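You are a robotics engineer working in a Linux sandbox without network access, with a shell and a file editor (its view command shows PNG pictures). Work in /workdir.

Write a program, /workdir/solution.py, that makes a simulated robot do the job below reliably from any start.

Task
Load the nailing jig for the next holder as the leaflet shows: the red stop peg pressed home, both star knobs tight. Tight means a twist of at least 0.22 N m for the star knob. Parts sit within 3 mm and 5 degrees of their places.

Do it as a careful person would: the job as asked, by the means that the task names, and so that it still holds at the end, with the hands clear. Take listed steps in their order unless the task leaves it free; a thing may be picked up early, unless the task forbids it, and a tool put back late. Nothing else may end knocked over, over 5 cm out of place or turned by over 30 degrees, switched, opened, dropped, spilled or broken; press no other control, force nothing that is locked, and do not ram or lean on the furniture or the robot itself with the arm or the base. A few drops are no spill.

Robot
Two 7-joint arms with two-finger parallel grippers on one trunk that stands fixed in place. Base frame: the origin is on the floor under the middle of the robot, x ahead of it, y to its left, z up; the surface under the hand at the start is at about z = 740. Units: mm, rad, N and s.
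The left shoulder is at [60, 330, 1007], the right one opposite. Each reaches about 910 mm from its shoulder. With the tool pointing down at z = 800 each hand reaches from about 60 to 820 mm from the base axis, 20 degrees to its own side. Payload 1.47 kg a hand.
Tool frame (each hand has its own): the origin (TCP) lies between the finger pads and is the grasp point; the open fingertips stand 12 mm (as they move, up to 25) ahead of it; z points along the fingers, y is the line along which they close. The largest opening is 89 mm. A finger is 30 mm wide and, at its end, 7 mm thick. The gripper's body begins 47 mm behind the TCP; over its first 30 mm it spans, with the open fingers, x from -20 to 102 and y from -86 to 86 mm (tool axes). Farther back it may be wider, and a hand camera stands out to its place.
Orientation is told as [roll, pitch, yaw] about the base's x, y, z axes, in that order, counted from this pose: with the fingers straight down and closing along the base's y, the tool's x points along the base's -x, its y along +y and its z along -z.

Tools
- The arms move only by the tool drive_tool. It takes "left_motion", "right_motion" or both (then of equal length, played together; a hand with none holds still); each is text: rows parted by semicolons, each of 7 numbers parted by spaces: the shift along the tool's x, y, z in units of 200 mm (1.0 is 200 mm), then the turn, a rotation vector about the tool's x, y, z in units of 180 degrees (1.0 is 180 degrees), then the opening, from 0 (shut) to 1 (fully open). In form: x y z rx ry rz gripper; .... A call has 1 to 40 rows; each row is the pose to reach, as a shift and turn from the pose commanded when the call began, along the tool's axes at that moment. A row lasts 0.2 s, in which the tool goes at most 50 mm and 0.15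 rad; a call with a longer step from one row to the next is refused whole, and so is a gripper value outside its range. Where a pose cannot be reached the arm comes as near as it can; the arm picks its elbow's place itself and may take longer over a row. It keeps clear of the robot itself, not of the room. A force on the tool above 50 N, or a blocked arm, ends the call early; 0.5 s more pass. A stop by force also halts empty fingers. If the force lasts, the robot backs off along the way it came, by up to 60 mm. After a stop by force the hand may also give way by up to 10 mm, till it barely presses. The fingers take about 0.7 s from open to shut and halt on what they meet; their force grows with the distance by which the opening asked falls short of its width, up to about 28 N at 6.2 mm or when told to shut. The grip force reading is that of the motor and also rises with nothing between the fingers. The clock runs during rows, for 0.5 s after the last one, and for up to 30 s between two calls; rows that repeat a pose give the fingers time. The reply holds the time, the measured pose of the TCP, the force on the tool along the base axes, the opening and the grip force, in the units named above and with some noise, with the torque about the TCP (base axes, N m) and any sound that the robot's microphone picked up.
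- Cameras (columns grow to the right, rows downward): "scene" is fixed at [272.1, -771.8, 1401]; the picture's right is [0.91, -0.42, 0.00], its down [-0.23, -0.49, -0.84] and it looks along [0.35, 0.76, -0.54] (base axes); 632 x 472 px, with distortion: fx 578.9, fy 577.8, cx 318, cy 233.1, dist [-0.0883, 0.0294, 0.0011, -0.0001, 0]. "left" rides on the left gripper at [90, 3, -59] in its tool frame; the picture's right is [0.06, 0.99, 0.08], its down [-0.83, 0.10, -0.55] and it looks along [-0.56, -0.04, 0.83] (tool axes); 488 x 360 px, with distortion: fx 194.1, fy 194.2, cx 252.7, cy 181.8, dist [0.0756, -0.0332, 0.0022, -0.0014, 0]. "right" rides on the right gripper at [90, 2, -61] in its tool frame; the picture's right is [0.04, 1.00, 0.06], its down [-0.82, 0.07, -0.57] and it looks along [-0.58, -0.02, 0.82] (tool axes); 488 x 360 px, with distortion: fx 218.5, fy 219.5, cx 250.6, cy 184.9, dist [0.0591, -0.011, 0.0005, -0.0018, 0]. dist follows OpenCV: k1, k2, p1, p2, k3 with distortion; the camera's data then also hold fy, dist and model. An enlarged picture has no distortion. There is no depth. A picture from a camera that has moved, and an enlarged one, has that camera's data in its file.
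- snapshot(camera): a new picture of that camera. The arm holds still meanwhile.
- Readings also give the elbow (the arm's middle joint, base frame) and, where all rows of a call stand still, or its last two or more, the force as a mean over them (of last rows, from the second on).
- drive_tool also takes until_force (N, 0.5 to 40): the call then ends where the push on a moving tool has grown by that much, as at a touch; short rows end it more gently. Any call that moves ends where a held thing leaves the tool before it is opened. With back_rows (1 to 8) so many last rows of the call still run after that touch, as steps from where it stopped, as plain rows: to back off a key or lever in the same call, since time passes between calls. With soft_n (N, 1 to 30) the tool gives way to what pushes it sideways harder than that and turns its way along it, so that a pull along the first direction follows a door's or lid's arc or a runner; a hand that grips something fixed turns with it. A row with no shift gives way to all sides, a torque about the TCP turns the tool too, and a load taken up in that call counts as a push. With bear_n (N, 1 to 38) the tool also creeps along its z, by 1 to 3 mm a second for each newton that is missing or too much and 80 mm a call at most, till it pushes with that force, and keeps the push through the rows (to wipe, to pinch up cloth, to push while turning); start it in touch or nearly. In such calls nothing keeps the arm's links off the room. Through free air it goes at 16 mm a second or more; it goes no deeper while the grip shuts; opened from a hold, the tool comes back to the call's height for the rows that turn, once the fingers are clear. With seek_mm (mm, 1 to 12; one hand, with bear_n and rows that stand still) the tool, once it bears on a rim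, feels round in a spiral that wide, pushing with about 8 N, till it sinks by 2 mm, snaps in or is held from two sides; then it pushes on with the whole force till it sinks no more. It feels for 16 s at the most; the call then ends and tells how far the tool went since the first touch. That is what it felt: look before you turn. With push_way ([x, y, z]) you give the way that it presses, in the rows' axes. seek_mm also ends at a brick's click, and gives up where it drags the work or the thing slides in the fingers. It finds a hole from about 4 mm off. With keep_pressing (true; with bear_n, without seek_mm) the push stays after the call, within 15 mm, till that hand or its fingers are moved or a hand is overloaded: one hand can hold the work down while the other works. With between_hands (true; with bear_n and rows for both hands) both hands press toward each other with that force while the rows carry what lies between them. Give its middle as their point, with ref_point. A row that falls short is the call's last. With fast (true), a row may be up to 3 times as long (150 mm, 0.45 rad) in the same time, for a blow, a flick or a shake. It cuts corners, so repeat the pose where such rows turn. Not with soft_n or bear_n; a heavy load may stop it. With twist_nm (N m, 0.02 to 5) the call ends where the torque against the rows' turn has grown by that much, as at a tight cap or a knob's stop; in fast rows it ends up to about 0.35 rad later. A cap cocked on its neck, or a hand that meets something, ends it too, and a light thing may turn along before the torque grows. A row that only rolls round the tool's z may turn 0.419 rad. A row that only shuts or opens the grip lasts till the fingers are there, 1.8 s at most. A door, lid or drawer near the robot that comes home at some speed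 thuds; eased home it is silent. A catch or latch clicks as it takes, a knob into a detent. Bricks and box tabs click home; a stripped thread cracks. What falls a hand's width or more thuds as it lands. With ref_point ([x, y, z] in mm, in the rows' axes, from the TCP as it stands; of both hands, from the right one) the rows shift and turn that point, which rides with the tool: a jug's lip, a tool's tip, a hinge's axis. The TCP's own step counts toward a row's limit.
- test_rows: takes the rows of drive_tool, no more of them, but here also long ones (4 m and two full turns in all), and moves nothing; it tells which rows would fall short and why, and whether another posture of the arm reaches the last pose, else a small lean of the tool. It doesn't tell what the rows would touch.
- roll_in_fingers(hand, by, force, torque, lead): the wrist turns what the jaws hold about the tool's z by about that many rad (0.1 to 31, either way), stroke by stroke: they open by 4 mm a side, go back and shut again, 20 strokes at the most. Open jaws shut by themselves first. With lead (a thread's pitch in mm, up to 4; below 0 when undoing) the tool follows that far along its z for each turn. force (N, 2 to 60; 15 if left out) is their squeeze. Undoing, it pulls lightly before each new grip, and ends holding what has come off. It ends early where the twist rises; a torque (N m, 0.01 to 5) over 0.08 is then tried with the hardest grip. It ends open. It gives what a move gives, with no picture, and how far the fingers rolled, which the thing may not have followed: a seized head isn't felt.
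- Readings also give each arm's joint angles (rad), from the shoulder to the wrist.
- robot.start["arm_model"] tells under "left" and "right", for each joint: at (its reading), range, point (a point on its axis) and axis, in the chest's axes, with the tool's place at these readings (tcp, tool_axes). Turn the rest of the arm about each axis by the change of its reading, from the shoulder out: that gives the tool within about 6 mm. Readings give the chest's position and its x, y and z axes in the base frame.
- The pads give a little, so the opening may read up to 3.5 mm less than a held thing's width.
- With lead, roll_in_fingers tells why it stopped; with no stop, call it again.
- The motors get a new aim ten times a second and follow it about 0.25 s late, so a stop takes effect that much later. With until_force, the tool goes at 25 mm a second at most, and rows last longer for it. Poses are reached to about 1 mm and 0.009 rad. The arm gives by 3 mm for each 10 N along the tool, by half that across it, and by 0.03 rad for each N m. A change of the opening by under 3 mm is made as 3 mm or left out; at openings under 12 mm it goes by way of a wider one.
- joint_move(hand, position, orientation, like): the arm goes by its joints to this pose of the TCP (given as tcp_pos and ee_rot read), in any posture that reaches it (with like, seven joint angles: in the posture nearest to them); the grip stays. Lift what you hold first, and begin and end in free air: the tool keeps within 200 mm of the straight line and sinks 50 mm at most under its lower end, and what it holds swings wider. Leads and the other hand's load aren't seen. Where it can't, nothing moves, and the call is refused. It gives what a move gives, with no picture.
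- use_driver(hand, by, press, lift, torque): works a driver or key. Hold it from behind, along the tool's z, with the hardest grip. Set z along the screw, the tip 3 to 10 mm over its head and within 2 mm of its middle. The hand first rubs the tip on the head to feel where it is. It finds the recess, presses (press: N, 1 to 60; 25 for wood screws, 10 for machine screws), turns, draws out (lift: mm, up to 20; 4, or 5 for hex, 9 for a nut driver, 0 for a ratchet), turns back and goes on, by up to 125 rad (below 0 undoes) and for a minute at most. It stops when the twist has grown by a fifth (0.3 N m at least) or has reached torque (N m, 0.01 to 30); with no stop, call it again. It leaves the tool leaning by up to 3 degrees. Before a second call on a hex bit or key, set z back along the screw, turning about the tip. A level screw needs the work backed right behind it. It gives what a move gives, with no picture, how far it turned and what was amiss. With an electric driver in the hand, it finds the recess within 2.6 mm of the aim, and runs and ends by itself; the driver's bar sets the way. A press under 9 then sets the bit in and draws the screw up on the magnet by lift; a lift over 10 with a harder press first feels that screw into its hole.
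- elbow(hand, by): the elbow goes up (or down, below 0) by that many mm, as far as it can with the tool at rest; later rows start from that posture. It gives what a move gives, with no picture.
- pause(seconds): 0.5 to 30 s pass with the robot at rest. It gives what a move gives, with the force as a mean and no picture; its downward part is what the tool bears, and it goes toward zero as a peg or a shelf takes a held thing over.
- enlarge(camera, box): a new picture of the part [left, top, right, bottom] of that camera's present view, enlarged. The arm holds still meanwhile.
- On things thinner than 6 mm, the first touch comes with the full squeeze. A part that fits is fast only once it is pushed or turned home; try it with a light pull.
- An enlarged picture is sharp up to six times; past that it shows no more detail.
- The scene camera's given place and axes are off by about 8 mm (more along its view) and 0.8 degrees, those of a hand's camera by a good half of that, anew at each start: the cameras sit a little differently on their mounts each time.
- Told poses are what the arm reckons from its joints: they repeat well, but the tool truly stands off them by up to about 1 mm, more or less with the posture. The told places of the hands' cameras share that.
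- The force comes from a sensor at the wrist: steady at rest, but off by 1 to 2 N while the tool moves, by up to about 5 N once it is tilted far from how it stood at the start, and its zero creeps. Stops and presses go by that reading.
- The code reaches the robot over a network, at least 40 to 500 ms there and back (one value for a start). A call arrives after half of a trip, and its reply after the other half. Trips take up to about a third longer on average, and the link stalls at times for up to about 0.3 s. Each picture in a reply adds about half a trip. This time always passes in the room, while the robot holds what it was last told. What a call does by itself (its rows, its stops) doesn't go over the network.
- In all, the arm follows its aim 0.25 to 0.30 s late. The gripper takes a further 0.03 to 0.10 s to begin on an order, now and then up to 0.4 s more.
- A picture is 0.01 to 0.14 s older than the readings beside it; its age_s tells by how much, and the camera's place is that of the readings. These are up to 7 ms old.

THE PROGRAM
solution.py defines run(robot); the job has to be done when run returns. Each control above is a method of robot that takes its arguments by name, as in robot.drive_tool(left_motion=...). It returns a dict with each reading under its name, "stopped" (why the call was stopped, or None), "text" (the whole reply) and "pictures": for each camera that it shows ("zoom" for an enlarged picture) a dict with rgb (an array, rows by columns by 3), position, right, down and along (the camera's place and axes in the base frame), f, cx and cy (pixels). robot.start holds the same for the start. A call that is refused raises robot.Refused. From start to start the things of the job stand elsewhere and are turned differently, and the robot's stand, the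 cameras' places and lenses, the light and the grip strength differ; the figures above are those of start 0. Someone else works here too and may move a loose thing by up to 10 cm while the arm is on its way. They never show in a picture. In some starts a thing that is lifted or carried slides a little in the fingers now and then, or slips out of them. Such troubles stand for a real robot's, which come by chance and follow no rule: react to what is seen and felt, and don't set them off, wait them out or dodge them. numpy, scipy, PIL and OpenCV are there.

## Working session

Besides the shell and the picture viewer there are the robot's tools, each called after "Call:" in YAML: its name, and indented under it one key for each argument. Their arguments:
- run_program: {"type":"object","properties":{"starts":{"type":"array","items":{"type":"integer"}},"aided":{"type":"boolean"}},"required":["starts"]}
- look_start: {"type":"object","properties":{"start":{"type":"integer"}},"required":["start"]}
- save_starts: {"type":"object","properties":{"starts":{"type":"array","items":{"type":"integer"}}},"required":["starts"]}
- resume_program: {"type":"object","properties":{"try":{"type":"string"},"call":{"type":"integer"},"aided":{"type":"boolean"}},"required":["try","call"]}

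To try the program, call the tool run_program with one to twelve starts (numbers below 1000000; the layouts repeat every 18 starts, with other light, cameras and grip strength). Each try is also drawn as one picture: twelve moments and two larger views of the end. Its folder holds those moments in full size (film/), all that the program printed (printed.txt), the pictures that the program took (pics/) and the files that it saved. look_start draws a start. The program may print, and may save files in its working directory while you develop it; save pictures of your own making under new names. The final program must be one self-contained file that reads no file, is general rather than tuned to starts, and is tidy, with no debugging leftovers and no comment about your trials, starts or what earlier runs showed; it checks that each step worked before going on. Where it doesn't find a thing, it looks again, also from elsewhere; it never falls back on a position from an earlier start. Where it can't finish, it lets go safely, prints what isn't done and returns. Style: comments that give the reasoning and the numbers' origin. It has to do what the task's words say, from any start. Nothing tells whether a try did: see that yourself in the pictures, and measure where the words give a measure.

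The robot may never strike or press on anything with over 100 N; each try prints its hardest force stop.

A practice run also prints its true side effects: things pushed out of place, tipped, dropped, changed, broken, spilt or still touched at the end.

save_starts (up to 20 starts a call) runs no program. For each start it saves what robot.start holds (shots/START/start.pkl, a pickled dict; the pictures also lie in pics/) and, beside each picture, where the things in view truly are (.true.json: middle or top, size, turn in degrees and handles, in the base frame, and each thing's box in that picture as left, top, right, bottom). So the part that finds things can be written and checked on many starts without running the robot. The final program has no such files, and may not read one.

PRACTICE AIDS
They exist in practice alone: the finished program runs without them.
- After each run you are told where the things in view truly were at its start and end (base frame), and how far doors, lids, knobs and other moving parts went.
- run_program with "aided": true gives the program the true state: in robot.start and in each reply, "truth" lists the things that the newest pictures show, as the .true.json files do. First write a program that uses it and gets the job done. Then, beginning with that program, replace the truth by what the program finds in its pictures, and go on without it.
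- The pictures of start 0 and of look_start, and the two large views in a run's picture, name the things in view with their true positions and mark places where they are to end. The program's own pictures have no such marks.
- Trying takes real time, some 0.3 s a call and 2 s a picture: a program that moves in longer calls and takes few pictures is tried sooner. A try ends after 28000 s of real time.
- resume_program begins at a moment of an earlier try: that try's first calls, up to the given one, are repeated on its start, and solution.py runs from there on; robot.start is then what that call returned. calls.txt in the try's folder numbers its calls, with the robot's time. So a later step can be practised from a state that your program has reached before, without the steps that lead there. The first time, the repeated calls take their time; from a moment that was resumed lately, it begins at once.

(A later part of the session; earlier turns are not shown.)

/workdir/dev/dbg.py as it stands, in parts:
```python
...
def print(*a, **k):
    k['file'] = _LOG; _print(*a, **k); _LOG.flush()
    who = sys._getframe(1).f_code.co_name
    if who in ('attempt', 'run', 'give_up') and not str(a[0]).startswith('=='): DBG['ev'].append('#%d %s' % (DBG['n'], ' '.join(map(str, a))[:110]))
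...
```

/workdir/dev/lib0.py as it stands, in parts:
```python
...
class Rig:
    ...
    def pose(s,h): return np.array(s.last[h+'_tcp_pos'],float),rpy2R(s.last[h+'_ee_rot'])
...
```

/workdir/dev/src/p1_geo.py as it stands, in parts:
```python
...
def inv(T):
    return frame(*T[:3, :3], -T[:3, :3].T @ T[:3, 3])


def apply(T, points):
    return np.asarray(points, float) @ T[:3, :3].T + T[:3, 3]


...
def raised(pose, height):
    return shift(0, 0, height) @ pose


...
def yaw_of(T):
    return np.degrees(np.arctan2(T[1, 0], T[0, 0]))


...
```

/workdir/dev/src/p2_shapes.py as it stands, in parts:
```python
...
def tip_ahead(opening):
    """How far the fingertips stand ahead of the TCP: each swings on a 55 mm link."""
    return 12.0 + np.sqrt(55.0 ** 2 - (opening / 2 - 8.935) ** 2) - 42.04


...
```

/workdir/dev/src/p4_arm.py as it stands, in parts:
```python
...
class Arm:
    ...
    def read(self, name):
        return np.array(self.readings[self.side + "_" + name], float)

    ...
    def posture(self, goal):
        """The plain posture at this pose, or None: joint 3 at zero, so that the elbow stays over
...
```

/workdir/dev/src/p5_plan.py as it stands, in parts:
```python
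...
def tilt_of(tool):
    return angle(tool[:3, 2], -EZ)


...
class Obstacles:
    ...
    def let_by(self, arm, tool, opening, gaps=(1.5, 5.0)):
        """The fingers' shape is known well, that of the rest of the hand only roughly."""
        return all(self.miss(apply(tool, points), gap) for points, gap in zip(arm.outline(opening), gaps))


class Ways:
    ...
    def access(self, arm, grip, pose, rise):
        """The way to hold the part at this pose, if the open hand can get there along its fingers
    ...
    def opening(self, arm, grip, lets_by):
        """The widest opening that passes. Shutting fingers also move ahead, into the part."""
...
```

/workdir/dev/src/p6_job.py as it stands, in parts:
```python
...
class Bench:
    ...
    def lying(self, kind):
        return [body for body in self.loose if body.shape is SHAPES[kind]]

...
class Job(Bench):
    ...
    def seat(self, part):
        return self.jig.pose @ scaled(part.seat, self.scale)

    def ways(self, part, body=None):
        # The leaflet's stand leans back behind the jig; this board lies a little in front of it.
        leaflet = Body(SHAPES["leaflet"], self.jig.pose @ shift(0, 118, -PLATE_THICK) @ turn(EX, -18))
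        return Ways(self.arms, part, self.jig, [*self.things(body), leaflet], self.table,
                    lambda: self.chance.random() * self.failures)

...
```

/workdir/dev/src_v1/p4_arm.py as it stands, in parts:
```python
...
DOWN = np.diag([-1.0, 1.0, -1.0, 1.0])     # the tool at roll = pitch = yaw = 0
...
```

```bash
cd /workdir/dev; cat src/p6_job.py
```

```text
# --------------------------------------------------------------------------
# Looking and moving about the table
# --------------------------------------------------------------------------
class Bench:
    """The two arms and what they know of the things on the table."""

    def __init__(self, robot):
        readings = dict(robot.start)
        self.arms = self.left, self.right = [Arm(robot, readings, side) for side in ("left", "right")]
        self.jig = None
        self.seated = {}                   # name: the body, with its pose in the jig's frame
        self.loose = []                    # parts that lie about, and the rack and the peg's block
        self.astray = {}                   # kind: where one was last before it fell

    @property
    def scale(self):
        return self.jig.scale

    @property
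    def table(self):
        return self.jig.pose[2, 3] - PLATE_THICK * self.scale

    def body(self, kind, pose):
        return Body(SHAPES[kind], pose, self.scale)

    def lying(self, kind):
        return [body for body in self.loose if body.shape is SHAPES[kind]]

    def things(self, but=None):
        """All that is known to stand on the table."""
        seated = [Body(body.shape, self.jig.pose @ body.pose, self.scale) for body in self.seated.values()]
        return [self.jig, *seated, *(body for body in self.loose if body is not but)]

    # ---- moving ----
    def other(self, arm):
        return self.arms[arm is self.left]

    def headroom(self, arm, tool):
        """By how much the hand and its load pass over all things at this pose."""
        points = np.concatenate(arm.outline(arm.opening) + ((arm.load.surface(4.0),) if arm.load else ()))
        return apply(tool, points)[:, 2].min() - (self.table if self.jig else 760.0) - OVER_ALL

    def aloft(self, arm, tool, extra):
        """The pose raised over all things, and drawn in to the shoulder if it is out of reach there."""
        tool = raised(tool, max(0.0, extra - self.headroom(arm, tool)))
        inward = unit((arm.shoulder - tool[:3, 3]) * (1, 1, 0))
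        for distance in range(0, 100, 5):
            pose = shift(*inward * distance) @ tool
            if any(arm.posture(pose @ turn(EZ, roll)) is not None for roll in (0, 40)):
                return pose
        raise Trouble("a pose is out of the %s arm's reach" % arm.side)

    def travel(self, arm, goal):
        """Up, and over to above the goal; higher if the hand would dip as its joints swing."""
        extra = 0.0
        for _ in range(3):
            up, over = self.aloft(arm, arm.aim, extra), self.aloft(arm, goal, extra)
            if up[2, 3] > arm.aim[2, 3] + 2:
                arm.go(up)
            joints = arm.posture(over)
            if joints is None:
                break
            path = np.linspace(arm.read("joint angles"), joints, 12)
            dip = -min(self.headroom(arm, arm.chain(q)[0]) for q in path)
            if dip < 10:
                break
            extra += dip
        if np.abs(six_of(inv(arm.tool) @ over) / spread(2, 1)).max() > 1:
            arm.swing(over)

    def park(self, arm):
        goal = pointing_down(420, 260 * arm.sign, 1060, 60 * arm.sign)
        if np.linalg.norm((arm.tool - goal)[:3, 3]) > 10:
            self.travel(arm, goal)

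    def visit(self, arm, goal):
        self.park(self.other(arm))
        self.travel(arm, goal)

    # ---- seeing ----
    def pictures(self, arm, points=None, margin=5.0, count=1):
        boxes = [[0, 0, *arm.lens["rgb"].shape[1::-1]]] if points is None else arm.boxes(points, margin, count)
        return [View(arm, self.arms, arm.call("enlarge", camera=arm.side, box=box)["pictures"]["zoom"])
                for box in boxes]

    def look(self, arm, bodies, margin, count):
        """Enlarged pictures of all that shows of these bodies."""
        outlook = Outlook(arm, self.arms)
        points = np.concatenate([outlook.visible(body, bodies, 3.0)[1] for body in bodies])
        if len(points) < 5:
            raise Trouble("the camera has no view of the work")
        return self.pictures(arm, apply(outlook.camera, points), margin, count)

    def survey(self, arm):
        """From here the camera sees the arm's half of the table, and the jig."""
        self.visit(arm, pointing_down(500, 200 * arm.sign, 1060, 0))

    def calibrate(self, arm):
        """Find the jig, and with it and the fingers the camera's true place on the hand."""
        self.survey(arm)
        own = [self.pictures(arm, apply(arm.tool, [0, s * 47, 5]), 22)[0] for s in (-1, 1)]
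        fingers = own[1].fingers = own[0].fingers
        moves = arm.mount @ grid((15, 15, 24), (1, 1, 3)) @ inv(arm.mount)
        choose(own, fingers, scan(own, fingers, moves, cell=1.2), spread(3, 0.5))
        arm.fix = inv(arm.mount) @ inv(fingers.pose) @ arm.mount
        fingers.pose = np.eye(4)
        views = self.pictures(arm) + own
        found = [(score, Body(SHAPES["jig"], pose, scale)) for scale in (0.93, 0.97, 1.01)
                 for score, pose in search(views[0], Body(SHAPES["jig"], shift(0, 0, 758), scale),
                                           np.arange(-120, -59, 2.0), (540, -180), (780, 180), 1)]
        jig = max(found, key=lambda result: result[0])[1]
        free = {jig: spread(10, [0.2, 0.2, 2])}
        fit(views, free, reaches=(6, 4, 3, 2), calibrate=True, spacing=2.5)
        # Seen from three sides, the mount's errors differ from those of the jig's place.
        for yaw in (0, 135, 270):
            arm.swing(pointing_down(590, 10 * arm.sign, 970, yaw * arm.sign))
            views = self.look(arm, [jig], 10, 1) + views
            fit(views, free, reaches=(6, 4, 2.5, 1.5, 0.8), calibrate=True, spacing=2.5)
        if support(views[:3], jig) < 0.5:
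            raise Trouble("the jig is not to be seen")
        self.jig = jig
        return views

    def sight(self, arm, body, count=2):
        """Look closely at a body and put its pose right; gives how well it is borne out."""
        views, others = self.look(arm, [body], 9, count), self.things(body)
        poses = scan(views, body, grid(2.4 * body.play[:3], 1.2), others, count=3)
        return choose(views, body, [body.pose, *poses], body.play, others, (3, 2, 1.2, 0.8))

    def find_resting(self, arm, kind, count):
        """Add up to count things of a kind that stand as they should on this arm's side."""
        self.survey(arm)
        wide, known, found = self.pictures(arm), self.things(), []
        yaws = {"peg": [0.0], "knob": range(0, 60, 6), "block": range(0, 90, 5), "rack": range(-180, 0, 4)}
        rest = self.body(kind, shift(0, 0, self.table + BLOCK_TOP * self.scale * (kind == "peg")))
        low, high = sorted([-120 * arm.sign, 460 * arm.sign])
        for score, pose in search(wide[0], rest, yaws.get(kind, range(-180, 180, 4)), (370, low), (830, high), 12, known):
            body = self.body(kind, pose)
            body.play = gliding(body, EZ, 2.5, 3)
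            found.append((score + choose(wide, body, [pose], body.play, known, (4, 2.5, 1.5)), body))
        for _, body in sorted(found, key=lambda result: -result[0])[:count + 3]:
            alike = self.lying(kind)
            if count and all(np.linalg.norm((body.pose - other.pose)[:2, 3]) > 25 for other in alike):
                if self.sight(arm, body, 1) > 0.45:
                    self.loose.append(body)
                    count -= 1

    def find_racked(self, arm):
        """Find the rack, and which slat stands in which slot, and which way round."""
        self.loose = [body for body in self.loose if not body.racked]
        self.find_resting(arm, "rack", 1)
        for rack in self.lying("rack"):
            rack.racked = True
            around = [(x, y, z) for x, y in oblong(90, 60) for z in (0, 90)]
            views = self.pictures(arm, apply(rack.pose, around), 5, 2)
            for slot in (-1, 0, 1):
                results = []
                for kind, half, taper in (("side", SIDE_HALF, SIDE_TAPER), ("face", FACE_HALF, TAPER)):
                    for flip in (0, 180):
                        pose = shift(0, slot * SLOT_PITCH, SLOT_FLOOR + half) @ turn(EZ, flip) @ turn(EY, taper)
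                        slat = self.body(kind, rack.pose @ scaled(pose @ UPRIGHT, self.scale))
                        # In its slot a slat can slide lengthwise and lean a little.
                        poses = [slat.pose @ shift(x) for x in (0, -3, 3)]
                        results.append((choose(views, slat, poses, spread([2, 0.7, 0.7], [2, 0.5, 0.3]),
                                               self.things(), (2, 1.2, 0.8)), slat))
                score, slat = max(results, key=lambda result: result[0])
                if score > 0.35:
                    slat.racked, slat.play = True, spread([2.5, 1.2, 2], [2, 1, 0.7])
                    self.loose.append(slat)

    def stock(self, kind, count):
        """Make sure, if that can be, that so many loose parts of this kind are known."""
        arms = self.arms if kind in ("side", "face", "peg") else self.arms[::-1]
        for arm in arms:
            missing = count - len(self.lying(kind))
            if missing > 0 and kind in ("side", "face"):
                self.find_racked(arm)
            elif missing > 0:
                self.find_resting(arm, kind, missing)

    def measure(self, arm, jig=True):
        """How the load sits in the fingers, and where the jig is as this arm reckons from here."""
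        load, others = arm.load, self.things()
        views = self.look(arm, [load] + [self.jig] * jig, 6, 3 if jig else 2)
        pads = shift(0, 0, tip_ahead(arm.opening) - 7)
        # It may have slid and swung between the pads; held by tapered edges, also turned.
        slides = np.concatenate([grid((12, 0, 10), 1.5) @ pads @ turn(EY, pitch) @ turn(EZ, roll) @ inv(pads)
                                 for pitch in range(-14, 15, 2)
                                 for roll in (range(-4, 5, 2) if arm.opening > 42 else [0])])
        poses = [load.pose] + scan(views, load, inv(load.pose) @ slides @ load.pose, others, count=3)
        if choose(views, load, poses, gliding(load, EY, 2, 2), others, (3, 2, 1.2, 0.8)) < 0.35:
            raise Trouble("the part is not in the fingers as it was")
        if jig:
            fit(views, {load: spread(0.5, 0.5), self.jig: spread(1.5, [0.2, 0.2, 0.4])}, others, (3, 2, 1.2, 0.8))


# --------------------------------------------------------------------------
# The job
# --------------------------------------------------------------------------
class Job(Bench):
    def __init__(self, robot):
        super().__init__(robot)
        self.done = set()
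        self.failures = 0                  # in the step at hand
        self.chance = np.random.default_rng(0)

    def seat(self, part):
        return self.jig.pose @ scaled(part.seat, self.scale)

    def ways(self, part, body=None):
        # The leaflet's stand leans back behind the jig; this board lies a little in front of it.
        leaflet = Body(SHAPES["leaflet"], self.jig.pose @ shift(0, 118, -PLATE_THICK) @ turn(EX, -18))
        return Ways(self.arms, part, self.jig, [*self.things(body), leaflet], self.table,
                    lambda: self.chance.random() * self.failures)

    def begin(self):
        views = self.calibrate(self.left) + self.calibrate(self.right)
        fit(views, {self.jig: spread(3, [0.1, 0.1, 1])}, reaches=(4, 2.5, 1.5, 1, 0.8), calibrate=True, spacing=2.5)
        for kind, count in (("core", 1), ("guide", 1), ("knob", 2), ("side", 2), ("peg", 1)):
            self.stock(kind, count)
        self.find_resting(self.left, "block", 1)

    # ---- taking and putting ----
    def take(self, way, body):
        """From just behind the grip, look once more, go in by touch and shut the fingers."""
        arm, grip = way.arm, way.grip
        if self.sight(arm, body) < 0.35:
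            return False
        arm.go(back(body.pose @ grip.tool, 30), 10, until_force=5)
        arm.feel(body.pose @ grip.tool, 5, 2.5)
        if (inv(body.pose @ grip.tool) @ arm.tool)[2, 3] < -3:
            raise Trouble("the fingers met something")
        arm.open_to(0)
        if not grip.width - 4.5 < arm.opening < grip.width + 3:
            arm.open_to(way.opening)
            return False
        pose = inv(arm.tool) @ body.pose
        pose[1, 3] -= (pose @ grip.tool)[1, 3]         # the pads centre it
        arm.load = Body(body.shape, pose, self.scale, arm)
        return True

    def pick(self, part, body):
        way = self.ways(part, body).picking(body.pose)
        if way is None:
            self.loose.remove(body)
            raise Trouble("no hand can get at it")
        arm = way.arm
        self.park(self.other(arm))
        arm.open_to(way.opening)
        self.travel(arm, back(body.pose @ way.grip.tool, 35))
        there = self.sight(arm, body) > 0.35
        try:
            if there and not arm.go(back(body.pose @ way.grip.tool, 35), until_force=5):
                raise Trouble("the hand met something")
            there = there and self.take(way, body)
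        finally:
            self.loose.remove(body)
        if not there:
            raise Trouble("it is no longer where it was")
        arm.go(raised(arm.aim, 40), 15)
        return arm

    def held(self, arm):
        return Grip(0.0, inv(arm.load.pose), arm.opening)

    def hand_over(self, giver, way):
        taker = way.arm
        meeting = way.pose @ inv(giver.load.pose)
        self.visit(giver, meeting)
        giver.go(meeting)
        self.measure(giver, False)
        body = Body(giver.load.shape, giver.tool @ giver.load.pose, self.scale)
        body.play = spread(3, 2)
        taker.open_to(way.opening)
        taker.swing(back(body.pose @ way.grip.tool, 110))
        taker.go(back(body.pose @ way.grip.tool, 35), until_force=5)
        if not self.take(way, body):
            raise Trouble("the other hand missed it")
        giver.load = None
        giver.open_to(giver.opening + 14)
        giver.go(back(giver.aim, 110), 20)
        return taker

    def lower(self, part, way, rise):
        """Bring the load over its seat and down until it touches."""
        arm, seat = way.arm, inv(self.jig.pose) @ way.pose

        def goal():
            return self.jig.pose @ seat @ inv(arm.load.pose)
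        if np.linalg.norm((arm.aim - goal())[:2, 3]) > 4:
            arm.go(raised(goal(), max(rise, min((arm.aim - goal())[2, 3] - 25, rise + 25))), 15, until_force=part.force)
        for x, y in ((0, 0), (0, 0), (1.2, 0), (-1.2, 0), (0, 1.2), (0, -1.2)):
            arm.go(raised(goal(), part.hover), 10, until_force=part.force)
            self.measure(arm)
            arm.go(shift(x, y, part.hover) @ goal(), 10)
            arm.feel(shift(x, y, -3) @ goal(), part.force)
            if (arm.tool - goal())[2, 3] < part.short and (part.kind != "knob" or self.engage(arm)):
                return
            arm.go(raised(arm.aim, 6), 10)
        raise Trouble("it does not go into its seat")

    def release(self, arm, opening):
        body = Body(arm.load.shape, arm.tool @ arm.load.pose, self.scale)
        arm.load = None
        arm.open_to(opening)
        arm.go(back(arm.aim, 40), 10)
        return body

    def examine(self, arm, part, body):
        """Look at a part in the jig; gives how well it is seen, and its shift and turn from its seat."""
        others = self.things(body)
        views = self.look(arm, [body, self.jig], 7, 3)
        moves = np.concatenate([grid((6, 6, 4), 1.2) @ turn(EZ, yaw)
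                                for yaw in (range(0, 60, 10) if part.kind == "knob" else [0])])
        poses = [body.pose] + scan(views, body, moves, others, count=3)
        score = choose(views, body, poses, spread(2, 2), others, (3, 2, 1.2, 0.8))
        fit(views, {body: spread(1, 1), self.jig: spread(1.5, [0.2, 0.2, 0.4])}, others, (2, 1.2, 0.8))
        off = inv(self.seat(part)) @ body.pose
        turned = min(np.linalg.norm(six_of(off @ alike)[3:]) for alike in TURNS[part.kind])
        turned = angle(off[:3, 2], EZ) if part.kind in ("peg", "knob") else np.degrees(turned)
        return score, off[:3, 3], turned

    def load(self, part):
        arm = next((arm for arm in self.arms if arm.load), None)
        if arm is None:
            self.stock(part.kind, sum(other.kind == part.kind and other.name not in self.seated for other in PARTS))
            if not self.lying(part.kind):
                raise Trouble("it is not to be found")
            seat = self.seat(part)
            arm = self.pick(part, min(self.lying(part.kind), key=lambda body: np.linalg.norm((body.pose - seat)[:3, 3])))
        ways = self.ways(part)
        way = ways.placing(arm, self.held(arm))
        if way is None:
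            self.measure(arm, False)
            way = ways.passing(arm, self.held(arm))[1]
            if way is None:
                raise Trouble("as it is held it can't be seated")
            arm = self.hand_over(arm, way)
            way = ways.placing(arm, way.grip)
        self.visit(arm, way.pose @ inv(arm.load.pose))
        self.measure(arm)
        self.lower(part, way, ways.rise)
        body = self.release(arm, way.opening)
        if part.kind not in ("peg", "knob"):
            score, off, turned = self.examine(arm, part, body)
            # The task allows 3 mm and 5 degrees; the pictures are good to about 0.7 mm.
            if score < 0.35 or np.linalg.norm(off) > 2.3 or turned > 3:
                if score > 0.35:
                    self.loose.append(body)
                raise Trouble("it lies %.1f mm and %.1f degrees off its seat" % (np.linalg.norm(off), turned))
        body.pose = inv(self.jig.pose) @ body.pose
        self.seated[part.name] = body

    # ---- fastening ----
    def upright_over(self, place, width, yaws):
        """The easier arm, and its tool pose with the fingertips at this place."""
        options = [(arm, back(place @ turn(EZ, yaw) @ DOWN, tip_ahead(width))) for arm in self.arms for yaw in yaws]
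        room = Obstacles(np.concatenate([thing.surface(1.5) for thing in self.things()]))
        for arm, tool in sorted(options, key=lambda option: strain(*option)):
            if arm.posture(raised(tool, 15)) is not None and room.let_by(arm, raised(tool, 10), width + 12):
                return arm, tool
        raise Trouble("no hand can get at it")

    def press(self, part):
        """Press the peg home with the shut fingers; gripped, it would slide up between them."""
        seat, peg = self.seat(part), self.seated[part.name]
        top = raised(seat, PEG_TOP * self.scale)
        arm, tool = self.upright_over(top, 0, range(0, 360, 15))
        self.visit(arm, raised(tool, 20))
        arm.open_to(0)
        arm.go(raised(tool, 14), 10, until_force=3)
        arm.feel(raised(tool, -3), 3)
        # The arm gives way under the push, sideways too, which would cock the peg in its hole.
        # So the push grows in steps, and each one yields to the side force of the last. Push fits
        # take up to 35 N; the robot stops at 50 N.
        rest, moved, snapped = arm.rest_force(), np.zeros(3), False
        for _ in range(25):
            push = arm.read("ft_force") - rest
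            if push[2] > 40 and (snapped or np.linalg.norm(push[:2]) < 3):
                break
            step = np.r_[0.2 * push[:2], -np.clip(0.5 * (43 - push[2]), 0, 3.5)]
            reply = arm.drive([shift(*step) @ arm.aim] * 3)
            moved += step
            snapped = snapped or "snap" in reply["text"]
            if reply["stopped"]:
                break
        arm.go(shift(*-moved) @ arm.aim, 8)
        arm.go(raised(tool, 50))
        arm.open_to(60)
        body = self.body("peg", seat)
        del self.seated[part.name]
        score, off, turned = self.examine(arm, part, body)
        self.seated[part.name] = peg
        peg.pose = inv(self.jig.pose) @ body.pose
        if not snapped and (score < 0.35 or off[2] > 1.5):
            raise Trouble("it has not snapped home")

    def engage(self, arm):
        """Start the knob on its stud under a light push, and try it with a light pull: the fingers
        must not open before the thread holds it."""
        knob = arm.aim @ arm.load.pose
        free = 165 + arm.sign * np.degrees(arm.read("joint angles")[6])
        arm.drive([knob @ turn(EZ, -yaw) @ inv(arm.load.pose) for yaw in np.arange(0, min(free, 300), 8)], bear_n=5)
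        low = arm.tool
        arm.feel(raised(arm.aim, 9), 9, 1.0)
        caught = (arm.tool - low)[2, 3] < 3.5
        if caught:
            arm.go(low, 5)
        else:
            arm.go(raised(arm.aim, 6), 10)
        return caught

    def tighten(self, part):
        knob, seat = self.seated[part.name], self.seat(part)
        width = 35.5 * self.scale
        place = self.jig.pose @ knob.pose
        place = shift(*seat[:2, 3], place[2, 3] + 3) @ turn(EZ, yaw_of(place))
        arm, tool = self.upright_over(place, width, range(0, 360, 60))
        self.visit(arm, raised(tool, 20))
        arm.open_to(width + 14)
        arm.go(raised(tool, 20), 10, until_force=4)
        arm.feel(tool, 4)
        # An M8 thread of 1.25 to 1.5 mm pitch: about five turns. The torque asked for is well
        # over the 0.22 N m of the task, as the wrist feels it only to some 0.03 N m.
        for _ in range(5):
            reply = arm.call("roll_in_fingers", hand=arm.side, by=25.0, torque=0.32, lead=1.5 * self.scale)
            arm.aim = arm.tool
            if reply["stopped"] or "twist" in reply["text"]:
                break
        arm.open_to(0)
        gripped = abs(arm.opening - width) < 4
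        firm = gripped and arm.drive([arm.aim @ turn(EZ, 0.5 * k) for k in range(1, 21)], twist_nm=0.26)["stopped"]
        arm.open_to(width + 14)
        arm.go(raised(arm.aim, 40), 10)
        body = self.body("knob", seat)
        del self.seated[part.name]
        score, off, turned = self.examine(arm, part, body)
        self.seated[part.name] = knob
        knob.pose = inv(self.jig.pose) @ body.pose
        if not firm:
            raise Trouble("it is not tight")

    # ---- the whole ----
    def steps(self):
        yield "finding the things", self.begin
        for part in PARTS:
            yield "seating the " + part.name, lambda part=part: self.load(part)
            if part.kind == "peg":
                yield "pressing the peg home", lambda part=part: self.press(part)
            if part.kind == "knob":
                yield "tightening the " + part.name, lambda part=part: self.tighten(part)

    def recover(self):
        for arm in self.arms:
            if arm.load and arm.opening < 3:
                kind = next(kind for kind, shape in SHAPES.items() if shape is arm.load.shape)
                self.astray[kind] = (arm.tool @ arm.load.pose)[:3, 3]
                arm.load = None
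            if not arm.load and self.headroom(arm, arm.tool) < 60:
                arm.go(back(arm.aim, 50), 15)

    def attempt(self, name, step):
        try:
            step()
            self.done.add(name)
            self.failures = 0
        except Trouble as trouble:
            print("%s: %s" % (name, trouble))
            self.failures += 1
            self.recover()

    def run(self):
        while self.failures < 4:
            left = [step for step in self.steps() if step[0] not in self.done]
            if not left:
                break
            self.attempt(*left[0])
        for arm in self.arms:
            self.park(arm)


def run(robot):
    Job(robot).run()
```

```bash
cd /workdir/dev; cat dbg.py; cat plan_test.py; cat st.py; cat rp.py; cat ed.py; ls ../runs | tail -20
```

```text
# ================= development only =================
import pickle, time, os, sys, traceback, json
from PIL import Image
np.set_printoptions(precision=2, suppress=True, linewidth=200)
DBG = dict(n=0, k=0, rgbs=[], truth=None, last=None, ev=[])
_print = print
_LOG = open('log.txt', 'w')
def print(*a, **k):
    k['file'] = _LOG; _print(*a, **k); _LOG.flush()
    who = sys._getframe(1).f_code.co_name
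    if who in ('attempt', 'run', 'give_up') and not str(a[0]).startswith('=='): DBG['ev'].append('#%d %s' % (DBG['n'], ' '.join(map(str, a))[:110]))
_call = Arm.call
def _dcall(self, name, **kw):
    DBG['n'] += 1
    try: r = _call(self, name, **kw)
    except Exception as e:
        print('   #%d REFUSED' % DBG['n'], name, kw.get('position'), e); raise
    if r.get('truth'): DBG['truth'] = r['truth']
    if name not in ('enlarge', 'snapshot'):
        ex = [l for l in r['text'].split('\n') if not l.startswith(('left_', 'right_', 'chest', 'time', 'left joints', 'right joints', 'truth'))]
        f = sys._getframe(1); who = []
        while f and len(who) < 4:
            who.append(f.f_code.co_name); f = f.f_back
        T = self.tool
        if 'left the tool' in r['text']: DBG['ev'].append('#%d SLIP at %s' % (DBG['n'], T[:3, 3].round()))
        print('   #%d t%.0f %s %s' % (DBG['n'], r['time'], self.side[0], '<'.join(who)), T[:3, 3].round(1), 'yaw %.1f tilt %.1f' % (yaw_of(T @ DOWN), tilt_of(T)), 'F', self.read('ft_force'), 'M', self.read('moment'), 'op', self.opening, 'gf', float(self.read('gripper_force')),
              {k: v for k, v in kw.items() if not k.endswith('motion') and k not in ('hand', 'position', 'orientation', 'like')} or '', ' | '.join(ex).replace('the force on the tool changed by as much as was asked; the commanded pose now lies on the row\'s line, as far along as the tool got', 'TOUCH'))
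    return r
Arm.call = _dcall
def _kind(b):
    return next((k for k, s in SHAPES.items() if s is b.shape), 'fingers')
def _draw(views, bodies, others, tag):
    ims = []
    for v in views[:4]:
        im = np.ascontiguousarray((255 * (v.rgb / 255) ** .8).astype(np.uint8))
        for b in bodies:
            for p in v.visible(b, [*bodies, *others], 2.5)[2]:
                cv2.circle(im, (int(p[0] * 16), int(p[1] * 16)), 7, (0, 255, 255), -1, cv2.LINE_AA, 4)
        ims.append(im[::-1, ::-1])
    DBG['k'] += 1
    os.makedirs('ov', exist_ok=True)
    name = 'ov/%03d_%s.jpg' % (DBG['n'], tag)
    Image.fromarray(np.concatenate(ims, 1)).save(name, quality=88)
    return name
def _world(b):
    return (b.arm.tool @ b.pose) if b.arm else b.pose
_choose = choose
def choose(views, body, poses, uncertain, others=(), *a, **k):
    p0 = body.pose
    who = sys._getframe(1).f_code.co_name
    if who not in ('find_resting', 'find_racked', 'calibrate', 'scour') and CFG.get('dump', 1):
        os.makedirs('dump', exist_ok=True); DBG['rgbs'] = [id(v.rgb) for v in views]
        _P(open('dump/%03d_%s_%s.pkl' % (DBG['n'], who, _kind(body)), 'wb')).dump(dict(views=views, body=body, poses=poses, uncertain=uncertain, others=list(others), a=a, k=k))
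    s = _choose(views, body, poses, uncertain, others, *a, **k)
    who = sys._getframe(1).f_code.co_name
    if who not in ('find_resting', '<listcomp>') and not (who in ('find_racked', 'scour') and s < .3):
        d = six_of(inv(p0) @ body.pose); W = _world(body)
        print('  see #%d %s %s %.2f' % (DBG['n'], who, _kind(body), s), 'at', W[:3, 3].round(1), 'yaw %.1f' % yaw_of(W), 'moved', d[:3], np.degrees(d[3:]), _draw(views, [body], others, '%s_%s_%d' % (who, _kind(body), DBG['k'])))
        DBG.setdefault('log', []).append((DBG['n'], who, _kind(body), s))
    return s
_fit = fit
def fit(views, free, others=(), *a, **k):
    p0 = {b: b.pose for b in free}
    r = _fit(views, free, others, *a, **k)
    who = sys._getframe(1).f_code.co_name
    if who != 'choose':
        for b in free:
            d = six_of(inv(p0[b]) @ b.pose); W = _world(b)
            print('  fit #%d %s %s %.2f' % (DBG['n'], who, _kind(b), support(views[:3], b, [*free, *others])), 'at', W[:3, 3].round(1), 'yaw %.2f s %.4f' % (yaw_of(W), b.scale), 'moved', d[:3], np.degrees(d[3:]))
        _draw(views, list(free), others, '%s_fit' % who)
    return r

class _P(pickle.Pickler):
    def persistent_id(self, o):
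        if isinstance(o, Shape):
            for k, s in SHAPES.items():
                if s is o: return 'S:' + k
        if o is DBG['robot']: return 'robot'
        if isinstance(o, type) and o.__name__ in ('Job', 'Arm', 'Body', 'Shape', 'Part', 'View', 'Bench'): return 'C:' + o.__name__
        if isinstance(o, np.ndarray) and o.ndim == 3 and o.shape[0] >= 360 and o.shape[2] == 3:
            if o.dtype != np.uint8: return 'none'
            return ('png', cv2.imencode('.jpg', o, [cv2.IMWRITE_JPEG_QUALITY, 99, cv2.IMWRITE_JPEG_SAMPLING_FACTOR, cv2.IMWRITE_JPEG_SAMPLING_FACTOR_444])[1].tobytes()) if id(o) in DBG['rgbs'] else ('zeros', o.shape)
class _U(pickle.Unpickler):
    def persistent_load(self, p):
        if p == 'none': return None
        if isinstance(p, tuple): return np.zeros(p[1], np.uint8) if p[0] == 'zeros' else cv2.imdecode(np.frombuffer(p[1], np.uint8), 1)
        return DBG['robot'] if p == 'robot' else SHAPES[p[2:]] if p[0] == 'S' else globals()[p[2:]]
_attempt = Job.attempt
class _Stop(Exception): pass
def _dattempt(self, name, step):
    k = [n for n, _ in self.steps()].index(name)
    print('== step', k, name, 'call', DBG['n'], 'cpu %.0f' % time.process_time())
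    try: _P(open('ck%d_%d.pkl' % (k, DBG['n']), 'wb')).dump((k, DBG['n'], self))
    except Exception as e: print('no checkpoint', e)
    if k >= CFG.get('until', 99): raise _Stop
    DBG['step'] = k
    return _attempt(self, name, step)
Job.attempt = _dattempt
_examine = Job.examine
def _dexamine(self, arm, part, body):
    r = _examine(self, arm, part, body)
    print('  EXAMINE', part.name, '%.2f' % r[0], r[1], '%.1f' % r[2])
    DBG.setdefault('ex', []).append('%s %.2f/%.1f/%.1f' % (part.name[:6], r[0], np.linalg.norm(r[1]), r[2]))
    return r
Job.examine = _dexamine
def _logway(name):
    f = getattr(Ways, name)
    def g(self, *a):
        t = time.process_time(); r = f(self, *a); w = r[1] if name == 'passing' else r
        if sys._getframe(1).f_code.co_name in ('pick', 'load', 'lay_down', 'set_aside', 'carry', 'seat_part'):
            print('  WAY', name, w and (w.arm.side, 'cost %.1f' % w.grip.cost, 'w %.1f op %.1f' % (w.grip.width, w.opening), 'tips', apply(w.grip.tool, [0, 0, tip_ahead(w.grip.width)]).round(1), 'tilt %.0f yaw %.0f' % (tilt_of(w.pose @ w.grip.tool), yaw_of(w.pose @ w.grip.tool @ DOWN))), 'cpu %.1f' % (time.process_time() - t))
        return r
    setattr(Ways, name, g)
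for _n in ('picking', 'placing', 'passing'): _logway(_n)
exec(CFG.get('extra', ''))
def run(robot):
    DBG['robot'] = robot
    if CFG.get('resume'):
        first, DBG['n'], job = _U(open(CFG['resume'], 'rb')).load()
        job.left.readings.update(robot.start)
    else:
        job = Job(robot)
    DBG['job'] = job
    try: (globals().get('_instead') or Job.run)(job)
    except _Stop: pass
    except Exception:
        DBG['ev'].append('CRASH ' + traceback.format_exc()[-600:]); print(traceback.format_exc())
    try: _P(open('ckE_%d.pkl' % DBG['n'], 'wb')).dump((99, DBG['n'], job))
    except Exception as e: print('no checkpoint', e)
    _print('steps', len(job.done), 'calls', DBG['n'], 'cpu %.0f' % time.process_time(), '|', ' | '.join(DBG['ev']))
    print('== SUMMARY steps', len(job.done), ' | '.join(DBG['ev']), '||', '; '.join(DBG.get('ex', [])))
# offline planner test on the 18 layouts
from rp import *
import json
from off import truth
class FR:
    class Refused(Exception): pass
    def __init__(s,st): s.start=st
    def snapshot(s,camera): return s.start
JIG={4:(676,-67,-92),6:(674,39,-88)}
for i in map(int,sys.argv[1:]):
    st=pickle.load(open(f'/workdir/shots/{i}/start.pkl','rb')); job=Job(FR(st)); T=truth(i)
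    core=[t for t in T if 'core' in t['name']][0]; s=core['size'][0]/121; tab=core['foot_top_z'][0]
    x,y,yaw=JIG.get(i,(678,-20,-90)); job.jig=Body(SHAPES['jig'],shift(x,y,tab+18.3*s)@turn(EZ,yaw),s)
    for t in T:
        k={'tapered core':'core','nail guide':'guide','star knob':'knob','stop peg':'peg','peg block':'block','side slat':'side','face slat':'face'}.get(t['name'])
        if not k: continue
        c=t['centre']
        if k in('side','face'):
            half,taper=(SIDE_HALF,SIDE_TAPER) if k=='side' else (FACE_HALF,TAPER)
            P=shift(c[0],c[1],tab+(8+half)*s)@turn(EZ,t['yaw'])@turn(EY,taper)@UPRIGHT
        else: P=shift(c[0],c[1],tab+BLOCK_TOP*s*(k=='peg'))@turn(EZ,t['yaw'])
        if not any(np.linalg.norm((b.pose-P)[:3,3])<5 for b in job.lying(k)): job.loose.append(job.body(k,P))
    def show(w): return w and '%s c%.1f op%.0f/%.0f tips%s tilt%.0f yaw%.0f'%(w.arm.side[0],w.grip.cost,w.opening,w.grip.width,apply(w.grip.tool,[0,0,tip_ahead(w.grip.width)]).round(0),tilt_of(w.pose@w.grip.tool),yaw_of(w.pose@w.grip.tool@DOWN))
    print('start',i,'s %.3f'%s)
    for p in PARTS:
        t=time.time(); seat=job.seat(p)
        b=min(job.lying(p.kind),key=lambda b:np.linalg.norm((b.pose-seat)[:3,3]))
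        W=job.ways(p,b); w=W.picking(b.pose); out=[show(w)]
        if w:
            q=W.placing(w.arm,w.grip)
            if not q:
                h=W.passing(w.arm,w.grip)[1]; out.append('PASS '+str(show(h))+(' giver tilt %.0f z %.0f'%(tilt_of(h.pose@w.grip.tool),h.pose[2,3]) if h else '')); q=h and W.placing(h.arm,h.grip)
            out.append(q and show(q).split('] ')[1]+' op%.0f'%q.opening)
        print('  ',p.name[:6],*out,'%.1fs'%(time.time()-t),sep=' | ')
        job.loose.remove(b); b.pose=inv(job.jig.pose)@seat; job.seated[p.name]=b
# st.py run pattern... : stack overlays into a.png
import sys,glob,numpy as np
from PIL import Image
run=glob.glob('/workdir/runs/'+sys.argv[1]+'*')[0]
fs=[f for p in sys.argv[2:] for f in sorted(glob.glob(run+'/ov/'+p+'*'))]
ims=[Image.open(f) for f in fs]; W=1464; x=y=0; pos=[]
for i in ims:
    if x+i.width>W and x: x=0;y+=360
    pos.append((x,y)); x+=i.width
o=Image.new('RGB',(max(p[0]+i.width for p,i in zip(pos,ims)),y+360))
from PIL import ImageDraw
for p,i,f in zip(pos,ims,fs): o.paste(i,p); ImageDraw.Draw(o).text((p[0]+3,p[1]+3),f.split('/')[-1],fill=(255,255,0))
o.save('/workdir/dev/a.png'); print([f.split('/')[-1] for f in fs])
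# replay helpers
import sys,glob,pickle,time
exec(''.join(open(f).read() for f in sorted(glob.glob('/workdir/dev/src/p*.py'))))
from util import mont
np.set_printoptions(precision=2,suppress=True,linewidth=170)
class U(pickle.Unpickler):
    def persistent_load(s,p):
        if p in('none','robot'): return None
        if isinstance(p,tuple): return np.zeros(p[1],np.uint8) if p[0]=='zeros' else cv2.imdecode(np.frombuffer(p[1],np.uint8),1)
        return SHAPES[p[2:]] if p[0]=='S' else globals()[p[2:]]
def files(run,pat): return sorted(glob.glob(f'/workdir/runs/{run}*/dump/{pat}*'))
def load(f):
    d=U(open(f,'rb')).load()
    for v in d.get('views',[]): v.image=cv2.GaussianBlur(np.sqrt(255.0*(v.rgb.astype(np.float32)+4)),(0,0),0.8)
    return d
def draw(v,bodies,others=(),sc=1):
    im=cv2.resize((255*(v.rgb/255)**.8).astype(np.uint8),None,fx=sc,fy=sc,interpolation=cv2.INTER_CUBIC)
    for b in bodies:
        for p in (v.visible(b,[*bodies,*others],2.)[2]+.5)*sc-.5: cv2.circle(im,(int(p[0]*16),int(p[1]*16)),8,(0,255,255),-1,cv2.LINE_AA,4)
    return im
def sub(f,a,b,n=1):
    f='/workdir/dev/'+({'1':'src/p1_geo.py','2':'src/p2_shapes.py','3':'src/p3_vision.py','4':'src/p4_arm.py','5':'src/p5_plan.py','6':'src/p6_job.py'}.get(str(f),f))
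    s=open(f).read(); assert s.count(a)>=1,(f,a); assert n==0 or s.count(a)==1,('many',f,a); open(f,'w').write(s.replace(a,b))
007_start3
007_start4
007_start5
007_start6
007_start7
007_start8
007_start9
008_start0
009_start0
010_start0
011_start0
012_start0
013_start0
014_start0
015_start1
015_start2
015_start3
015_start4
015_start5
015_start6
```

View /workdir/start0/pics/000_scene.png

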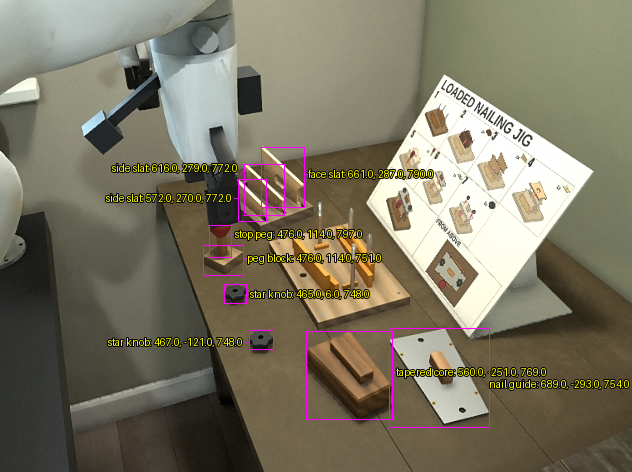

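```bash
cd /workdir/dev; cat > t.py <<'E'
exec(open('plan_test.py').read().split("    for p in PARTS:")[0]+'''
    p=PARTS[0]; b=job.lying('core')[0]; job.loose.remove(b); b.pose=inv(job.jig.pose)@job.seat(p); job.seated[p.name]=b
    p=PARTS[1]; seat=job.seat(p)
    b=min(job.lying(p.kind),key=lambda b:np.linalg.norm((b.pose-seat)[:3,3]))
    W=job.ways(p,b); arm=job.left
    print('rise',W.rise, 'seat',seat[:3,3], 'shoulder',arm.shoulder)
    seen=set()
    for g in W.grips:
        if tilt_of(b.pose@g.tool)>STEEPEST: continue
        for s_ in W.seats:
            tool=s_@g.tool
            if tilt_of(tool)>STEEPEST: continue
            tips=apply(g.tool,[0,0,tip_ahead(g.width)]).round(0)
            if abs(tips[1])>20: continue
            r=[arm.posture(raised(tool,h)) is not None for h in (0,38,94)]
            if not r[0]: continue
            col=[W.room.let_by(arm,raised(tool,h),g.width) for h in (0,15,30,50,80)]
            op=W.opening(arm,g,lambda t,o:W.room.let_by(arm,s_@t,o))
            pick=W.access(arm,g,b.pose,40)
            print(tips,'tilt %.0f yaw %.0f'%(tilt_of(tool),yaw_of(tool@DOWN)),'z',tool[:3,2].round(2),r,col,op,bool(pick))
''')
E
time python t.py 4
```

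```text
start 4 s 0.983
rise 92.88532052627683 seat [713.32 -68.25 801.67] shoulder [  60.03  330.01 1007.  ]
[0. 6. 0.] tilt 30 yaw -97 z [-0.06 -0.5  -0.87] [True, True, False] [False, True, True, True, True] None False
[0. 6. 0.] tilt 30 yaw 83 z [-0.06 -0.5  -0.87] [True, True, False] [False, True, True, True, True] None False
[0. 6. 0.] tilt 45 yaw 83 z [-0.08 -0.7  -0.71] [True, True, True] [False, False, True, True, True] None False
[0. 6. 0.] tilt 60 yaw 83 z [-0.1  -0.86 -0.5 ] [True, True, True] [False, False, False, True, True] None False
[ 1. 11.  0.] tilt 30 yaw -97 z [-0.06 -0.5  -0.87] [True, True, False] [False, True, True, True, True] None True
[ 1. 11.  0.] tilt 30 yaw 83 z [-0.06 -0.5  -0.87] [True, True, False] [False, True, True, True, True] None True
[ 1. 11.  0.] tilt 45 yaw 83 z [-0.08 -0.7  -0.71] [True, True, True] [False, False, True, True, True] None False
[ 1. 11.  0.] tilt 60 yaw 83 z [-0.1  -0.86 -0.5 ] [True, True, True] [False, False, False, True, True] None False
[ 1. 15.  0.] tilt 30 yaw -97 z [-0.06 -0.5  -0.87] [True, True, False] [True, True, True, True, True] 31.425206611570246 True
[ 1. 15.  0.] tilt 30 yaw 83 z [-0.06 -0.5  -0.87] [True, True, False] [True, True, True, True, True] 31.425206611570246 True
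[ 1. 15.  0.] tilt 45 yaw 83 z [-0.08 -0.7  -0.71] [True, True, True] [False, True, True, True, True] None False
[ 1. 15.  0.] tilt 60 yaw 83 z [-0.1  -0.86 -0.5 ] [True, True, True] [False, False, True, True, True] None False
[-22.   7.   0.] tilt 30 yaw -97 z [-0.06 -0.5  -0.87] [True, True, False] [False, False, False, True, True] None False
[-22.   7.   0.] tilt 30 yaw 83 z [-0.06 -0.5  -0.87] [True, True, False] [False, False, False, True, True] None False
[-22.   7.   0.] tilt 45 yaw 83 z [-0.08 -0.7  -0.71] [True, True, True] [False, False, False, True, True] None False
[-22.   7.   0.] tilt 60 yaw 83 z [-0.1  -0.86 -0.5 ] [True, True, True] [False, False, False, True, True] None False
[-21.  12.   0.] tilt 30 yaw -97 z [-0.06 -0.5  -0.87] [True, True, False] [False, False, True, True, True] None False
[-21.  12.   0.] tilt 30 yaw 83 z [-0.06 -0.5  -0.87] [True, True, False] [False, False, True, True, True] None True
[-21.  12.   0.] tilt 45 yaw 83 z [-0.08 -0.7  -0.71] [True, True, True] [False, False, False, True, True] None False
[-21.  12.   0.] tilt 60 yaw 83 z [-0.1  -0.86 -0.5 ] [True, True, True] [False, False, False, True, True] None False
[-21.  17.   0.] tilt 30 yaw -97 z [-0.06 -0.5  -0.87] [True, True, False] [False, False, True, True, True] None False
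[-21.  17.   0.] tilt 30 yaw 83 z [-0.06 -0.5  -0.87] [True, True, False] [False, False, True, True, True] None True
[-21.  17.   0.] tilt 45 yaw 83 z [-0.08 -0.7  -0.71] [True, True, True] [False, False, True, True, True] None False
[-21.  17.   0.] tilt 60 yaw 83 z [-0.1  -0.86 -0.5 ] [True, True, True] [False, False, False, True, True] None False
[22.  4.  0.] tilt 45 yaw 83 z [-0.08 -0.7  -0.71] [True, True, True] [False, True, True, True, True] None False
[22.  4.  0.] tilt 60 yaw 83 z [-0.1  -0.86 -0.5 ] [True, True, True] [False, False, True, True, True] None False
[23.  9.  0.] tilt 45 yaw 83 z [-0.08 -0.7  -0.71] [True, True, True] [False, True, True, True, True] None False
[23.  9.  0.] tilt 60 yaw 83 z [-0.1  -0.86 -0.5 ] [True, True, True] [False, False, True, True, True] None False
[23. 14.  0.] tilt 45 yaw 83 z [-0.08 -0.7  -0.71] [True, True, True] [True, True, True, True, True] None False
[23. 14.  0.] tilt 60 yaw 83 z [-0.1  -0.86 -0.5 ] [True, True, True] [False, True, True, True, True] None False
[-48.   9.   0.] tilt 20 yaw -97 z [-0.04 -0.34 -0.94] [True, True, False] [False, False, False, True, True] None False
[-48.   9.   0.] tilt 30 yaw -97 z [-0.06 -0.5  -0.87] [True, True, True] [False, False, False, True, True] None False
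[-48.   9.   0.] tilt 20 yaw 83 z [-0.04 -0.34 -0.94] [True, True, False] [False, False, False, True, True] None True
[-48.   9.   0.] tilt 30 yaw 83 z [-0.06 -0.5  -0.87] [True, True, True] [False, False, False, True, True] None True
[-48.   9.   0.] tilt 45 yaw 83 z [-0.08 -0.7  -0.71] [True, True, True] [False, False, False, True, True] None False
[-48.   9.   0.] tilt 60 yaw 83 z [-0.1  -0.86 -0.5 ] [True, True, True] [False, False, False, True, True] None False
[-47.  14.   0.] tilt 20 yaw -97 z [-0.04 -0.34 -0.94] [True, True, False] [False, False, False, True, True] None False
[-47.  14.   0.] tilt 30 yaw -97 z [-0.06 -0.5  -0.87] [True, True, True] [False, False, False, True, True] None False
[-47.  14.   0.] tilt 20 yaw 83 z [-0.04 -0.34 -0.94] [True, True, False] [False, False, False, True, True] None True
[-47.  14.   0.] tilt 30 yaw 83 z [-0.06 -0.5  -0.87] [True, True, True] [False, False, False, True, True] None True
[-47.  14.   0.] tilt 45 yaw 83 z [-0.08 -0.7  -0.71] [True, True, True] [False, False, False, True, True] None False
[-47.  14.   0.] tilt 60 yaw 83 z [-0.1  -0.86 -0.5 ] [True, True, True] [False, False, False, True, True] None False
[-47.  19.   0.] tilt 20 yaw -97 z [-0.04 -0.34 -0.94] [True, False, False] [False, False, True, True, True] None True
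[-47.  19.   0.] tilt 30 yaw -97 z [-0.06 -0.5  -0.87] [True, True, True] [False, False, True, True, True] None False
[-47.  19.   0.] tilt 20 yaw 83 z [-0.04 -0.34 -0.94] [True, False, False] [False, False, True, True, True] None True
[-47.  19.   0.] tilt 30 yaw 83 z [-0.06 -0.5  -0.87] [True, True, True] [False, False, True, True, True] None True
[-47.  19.   0.] tilt 45 yaw 83 z [-0.08 -0.7  -0.71] [True, True, True] [False, False, True, True, True] None False
[-47.  19.   0.] tilt 60 yaw 83 z [-0.1  -0.86 -0.5 ] [True, True, True] [False, False, True, True, True] None False
[48.  3.  0.] tilt 45 yaw 83 z [-0.08 -0.7  -0.71] [True, True, True] [False, False, False, True, True] None False
[48.  3.  0.] tilt 60 yaw 83 z [-0.1  -0.86 -0.5 ] [True, True, True] [False, False, False, True, True] None False
[49.  7.  0.] tilt 45 yaw 83 z [-0.08 -0.7  -0.71] [True, True, True] [False, False, False, True, True] None False
[49.  7.  0.] tilt 60 yaw 83 z [-0.1  -0.86 -0.5 ] [True, True, True] [False, False, False, True, True] None False
[49. 12.  0.] tilt 45 yaw 83 z [-0.08 -0.7  -0.71] [True, True, True] [False, False, False, True, True] None False
[49. 12.  0.] tilt 60 yaw 83 z [-0.1  -0.86 -0.5 ] [True, True, True] [False, False, False, True, True] None False
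real	0m12.499s
user	0m12.751s
sys	0m0.060s
```

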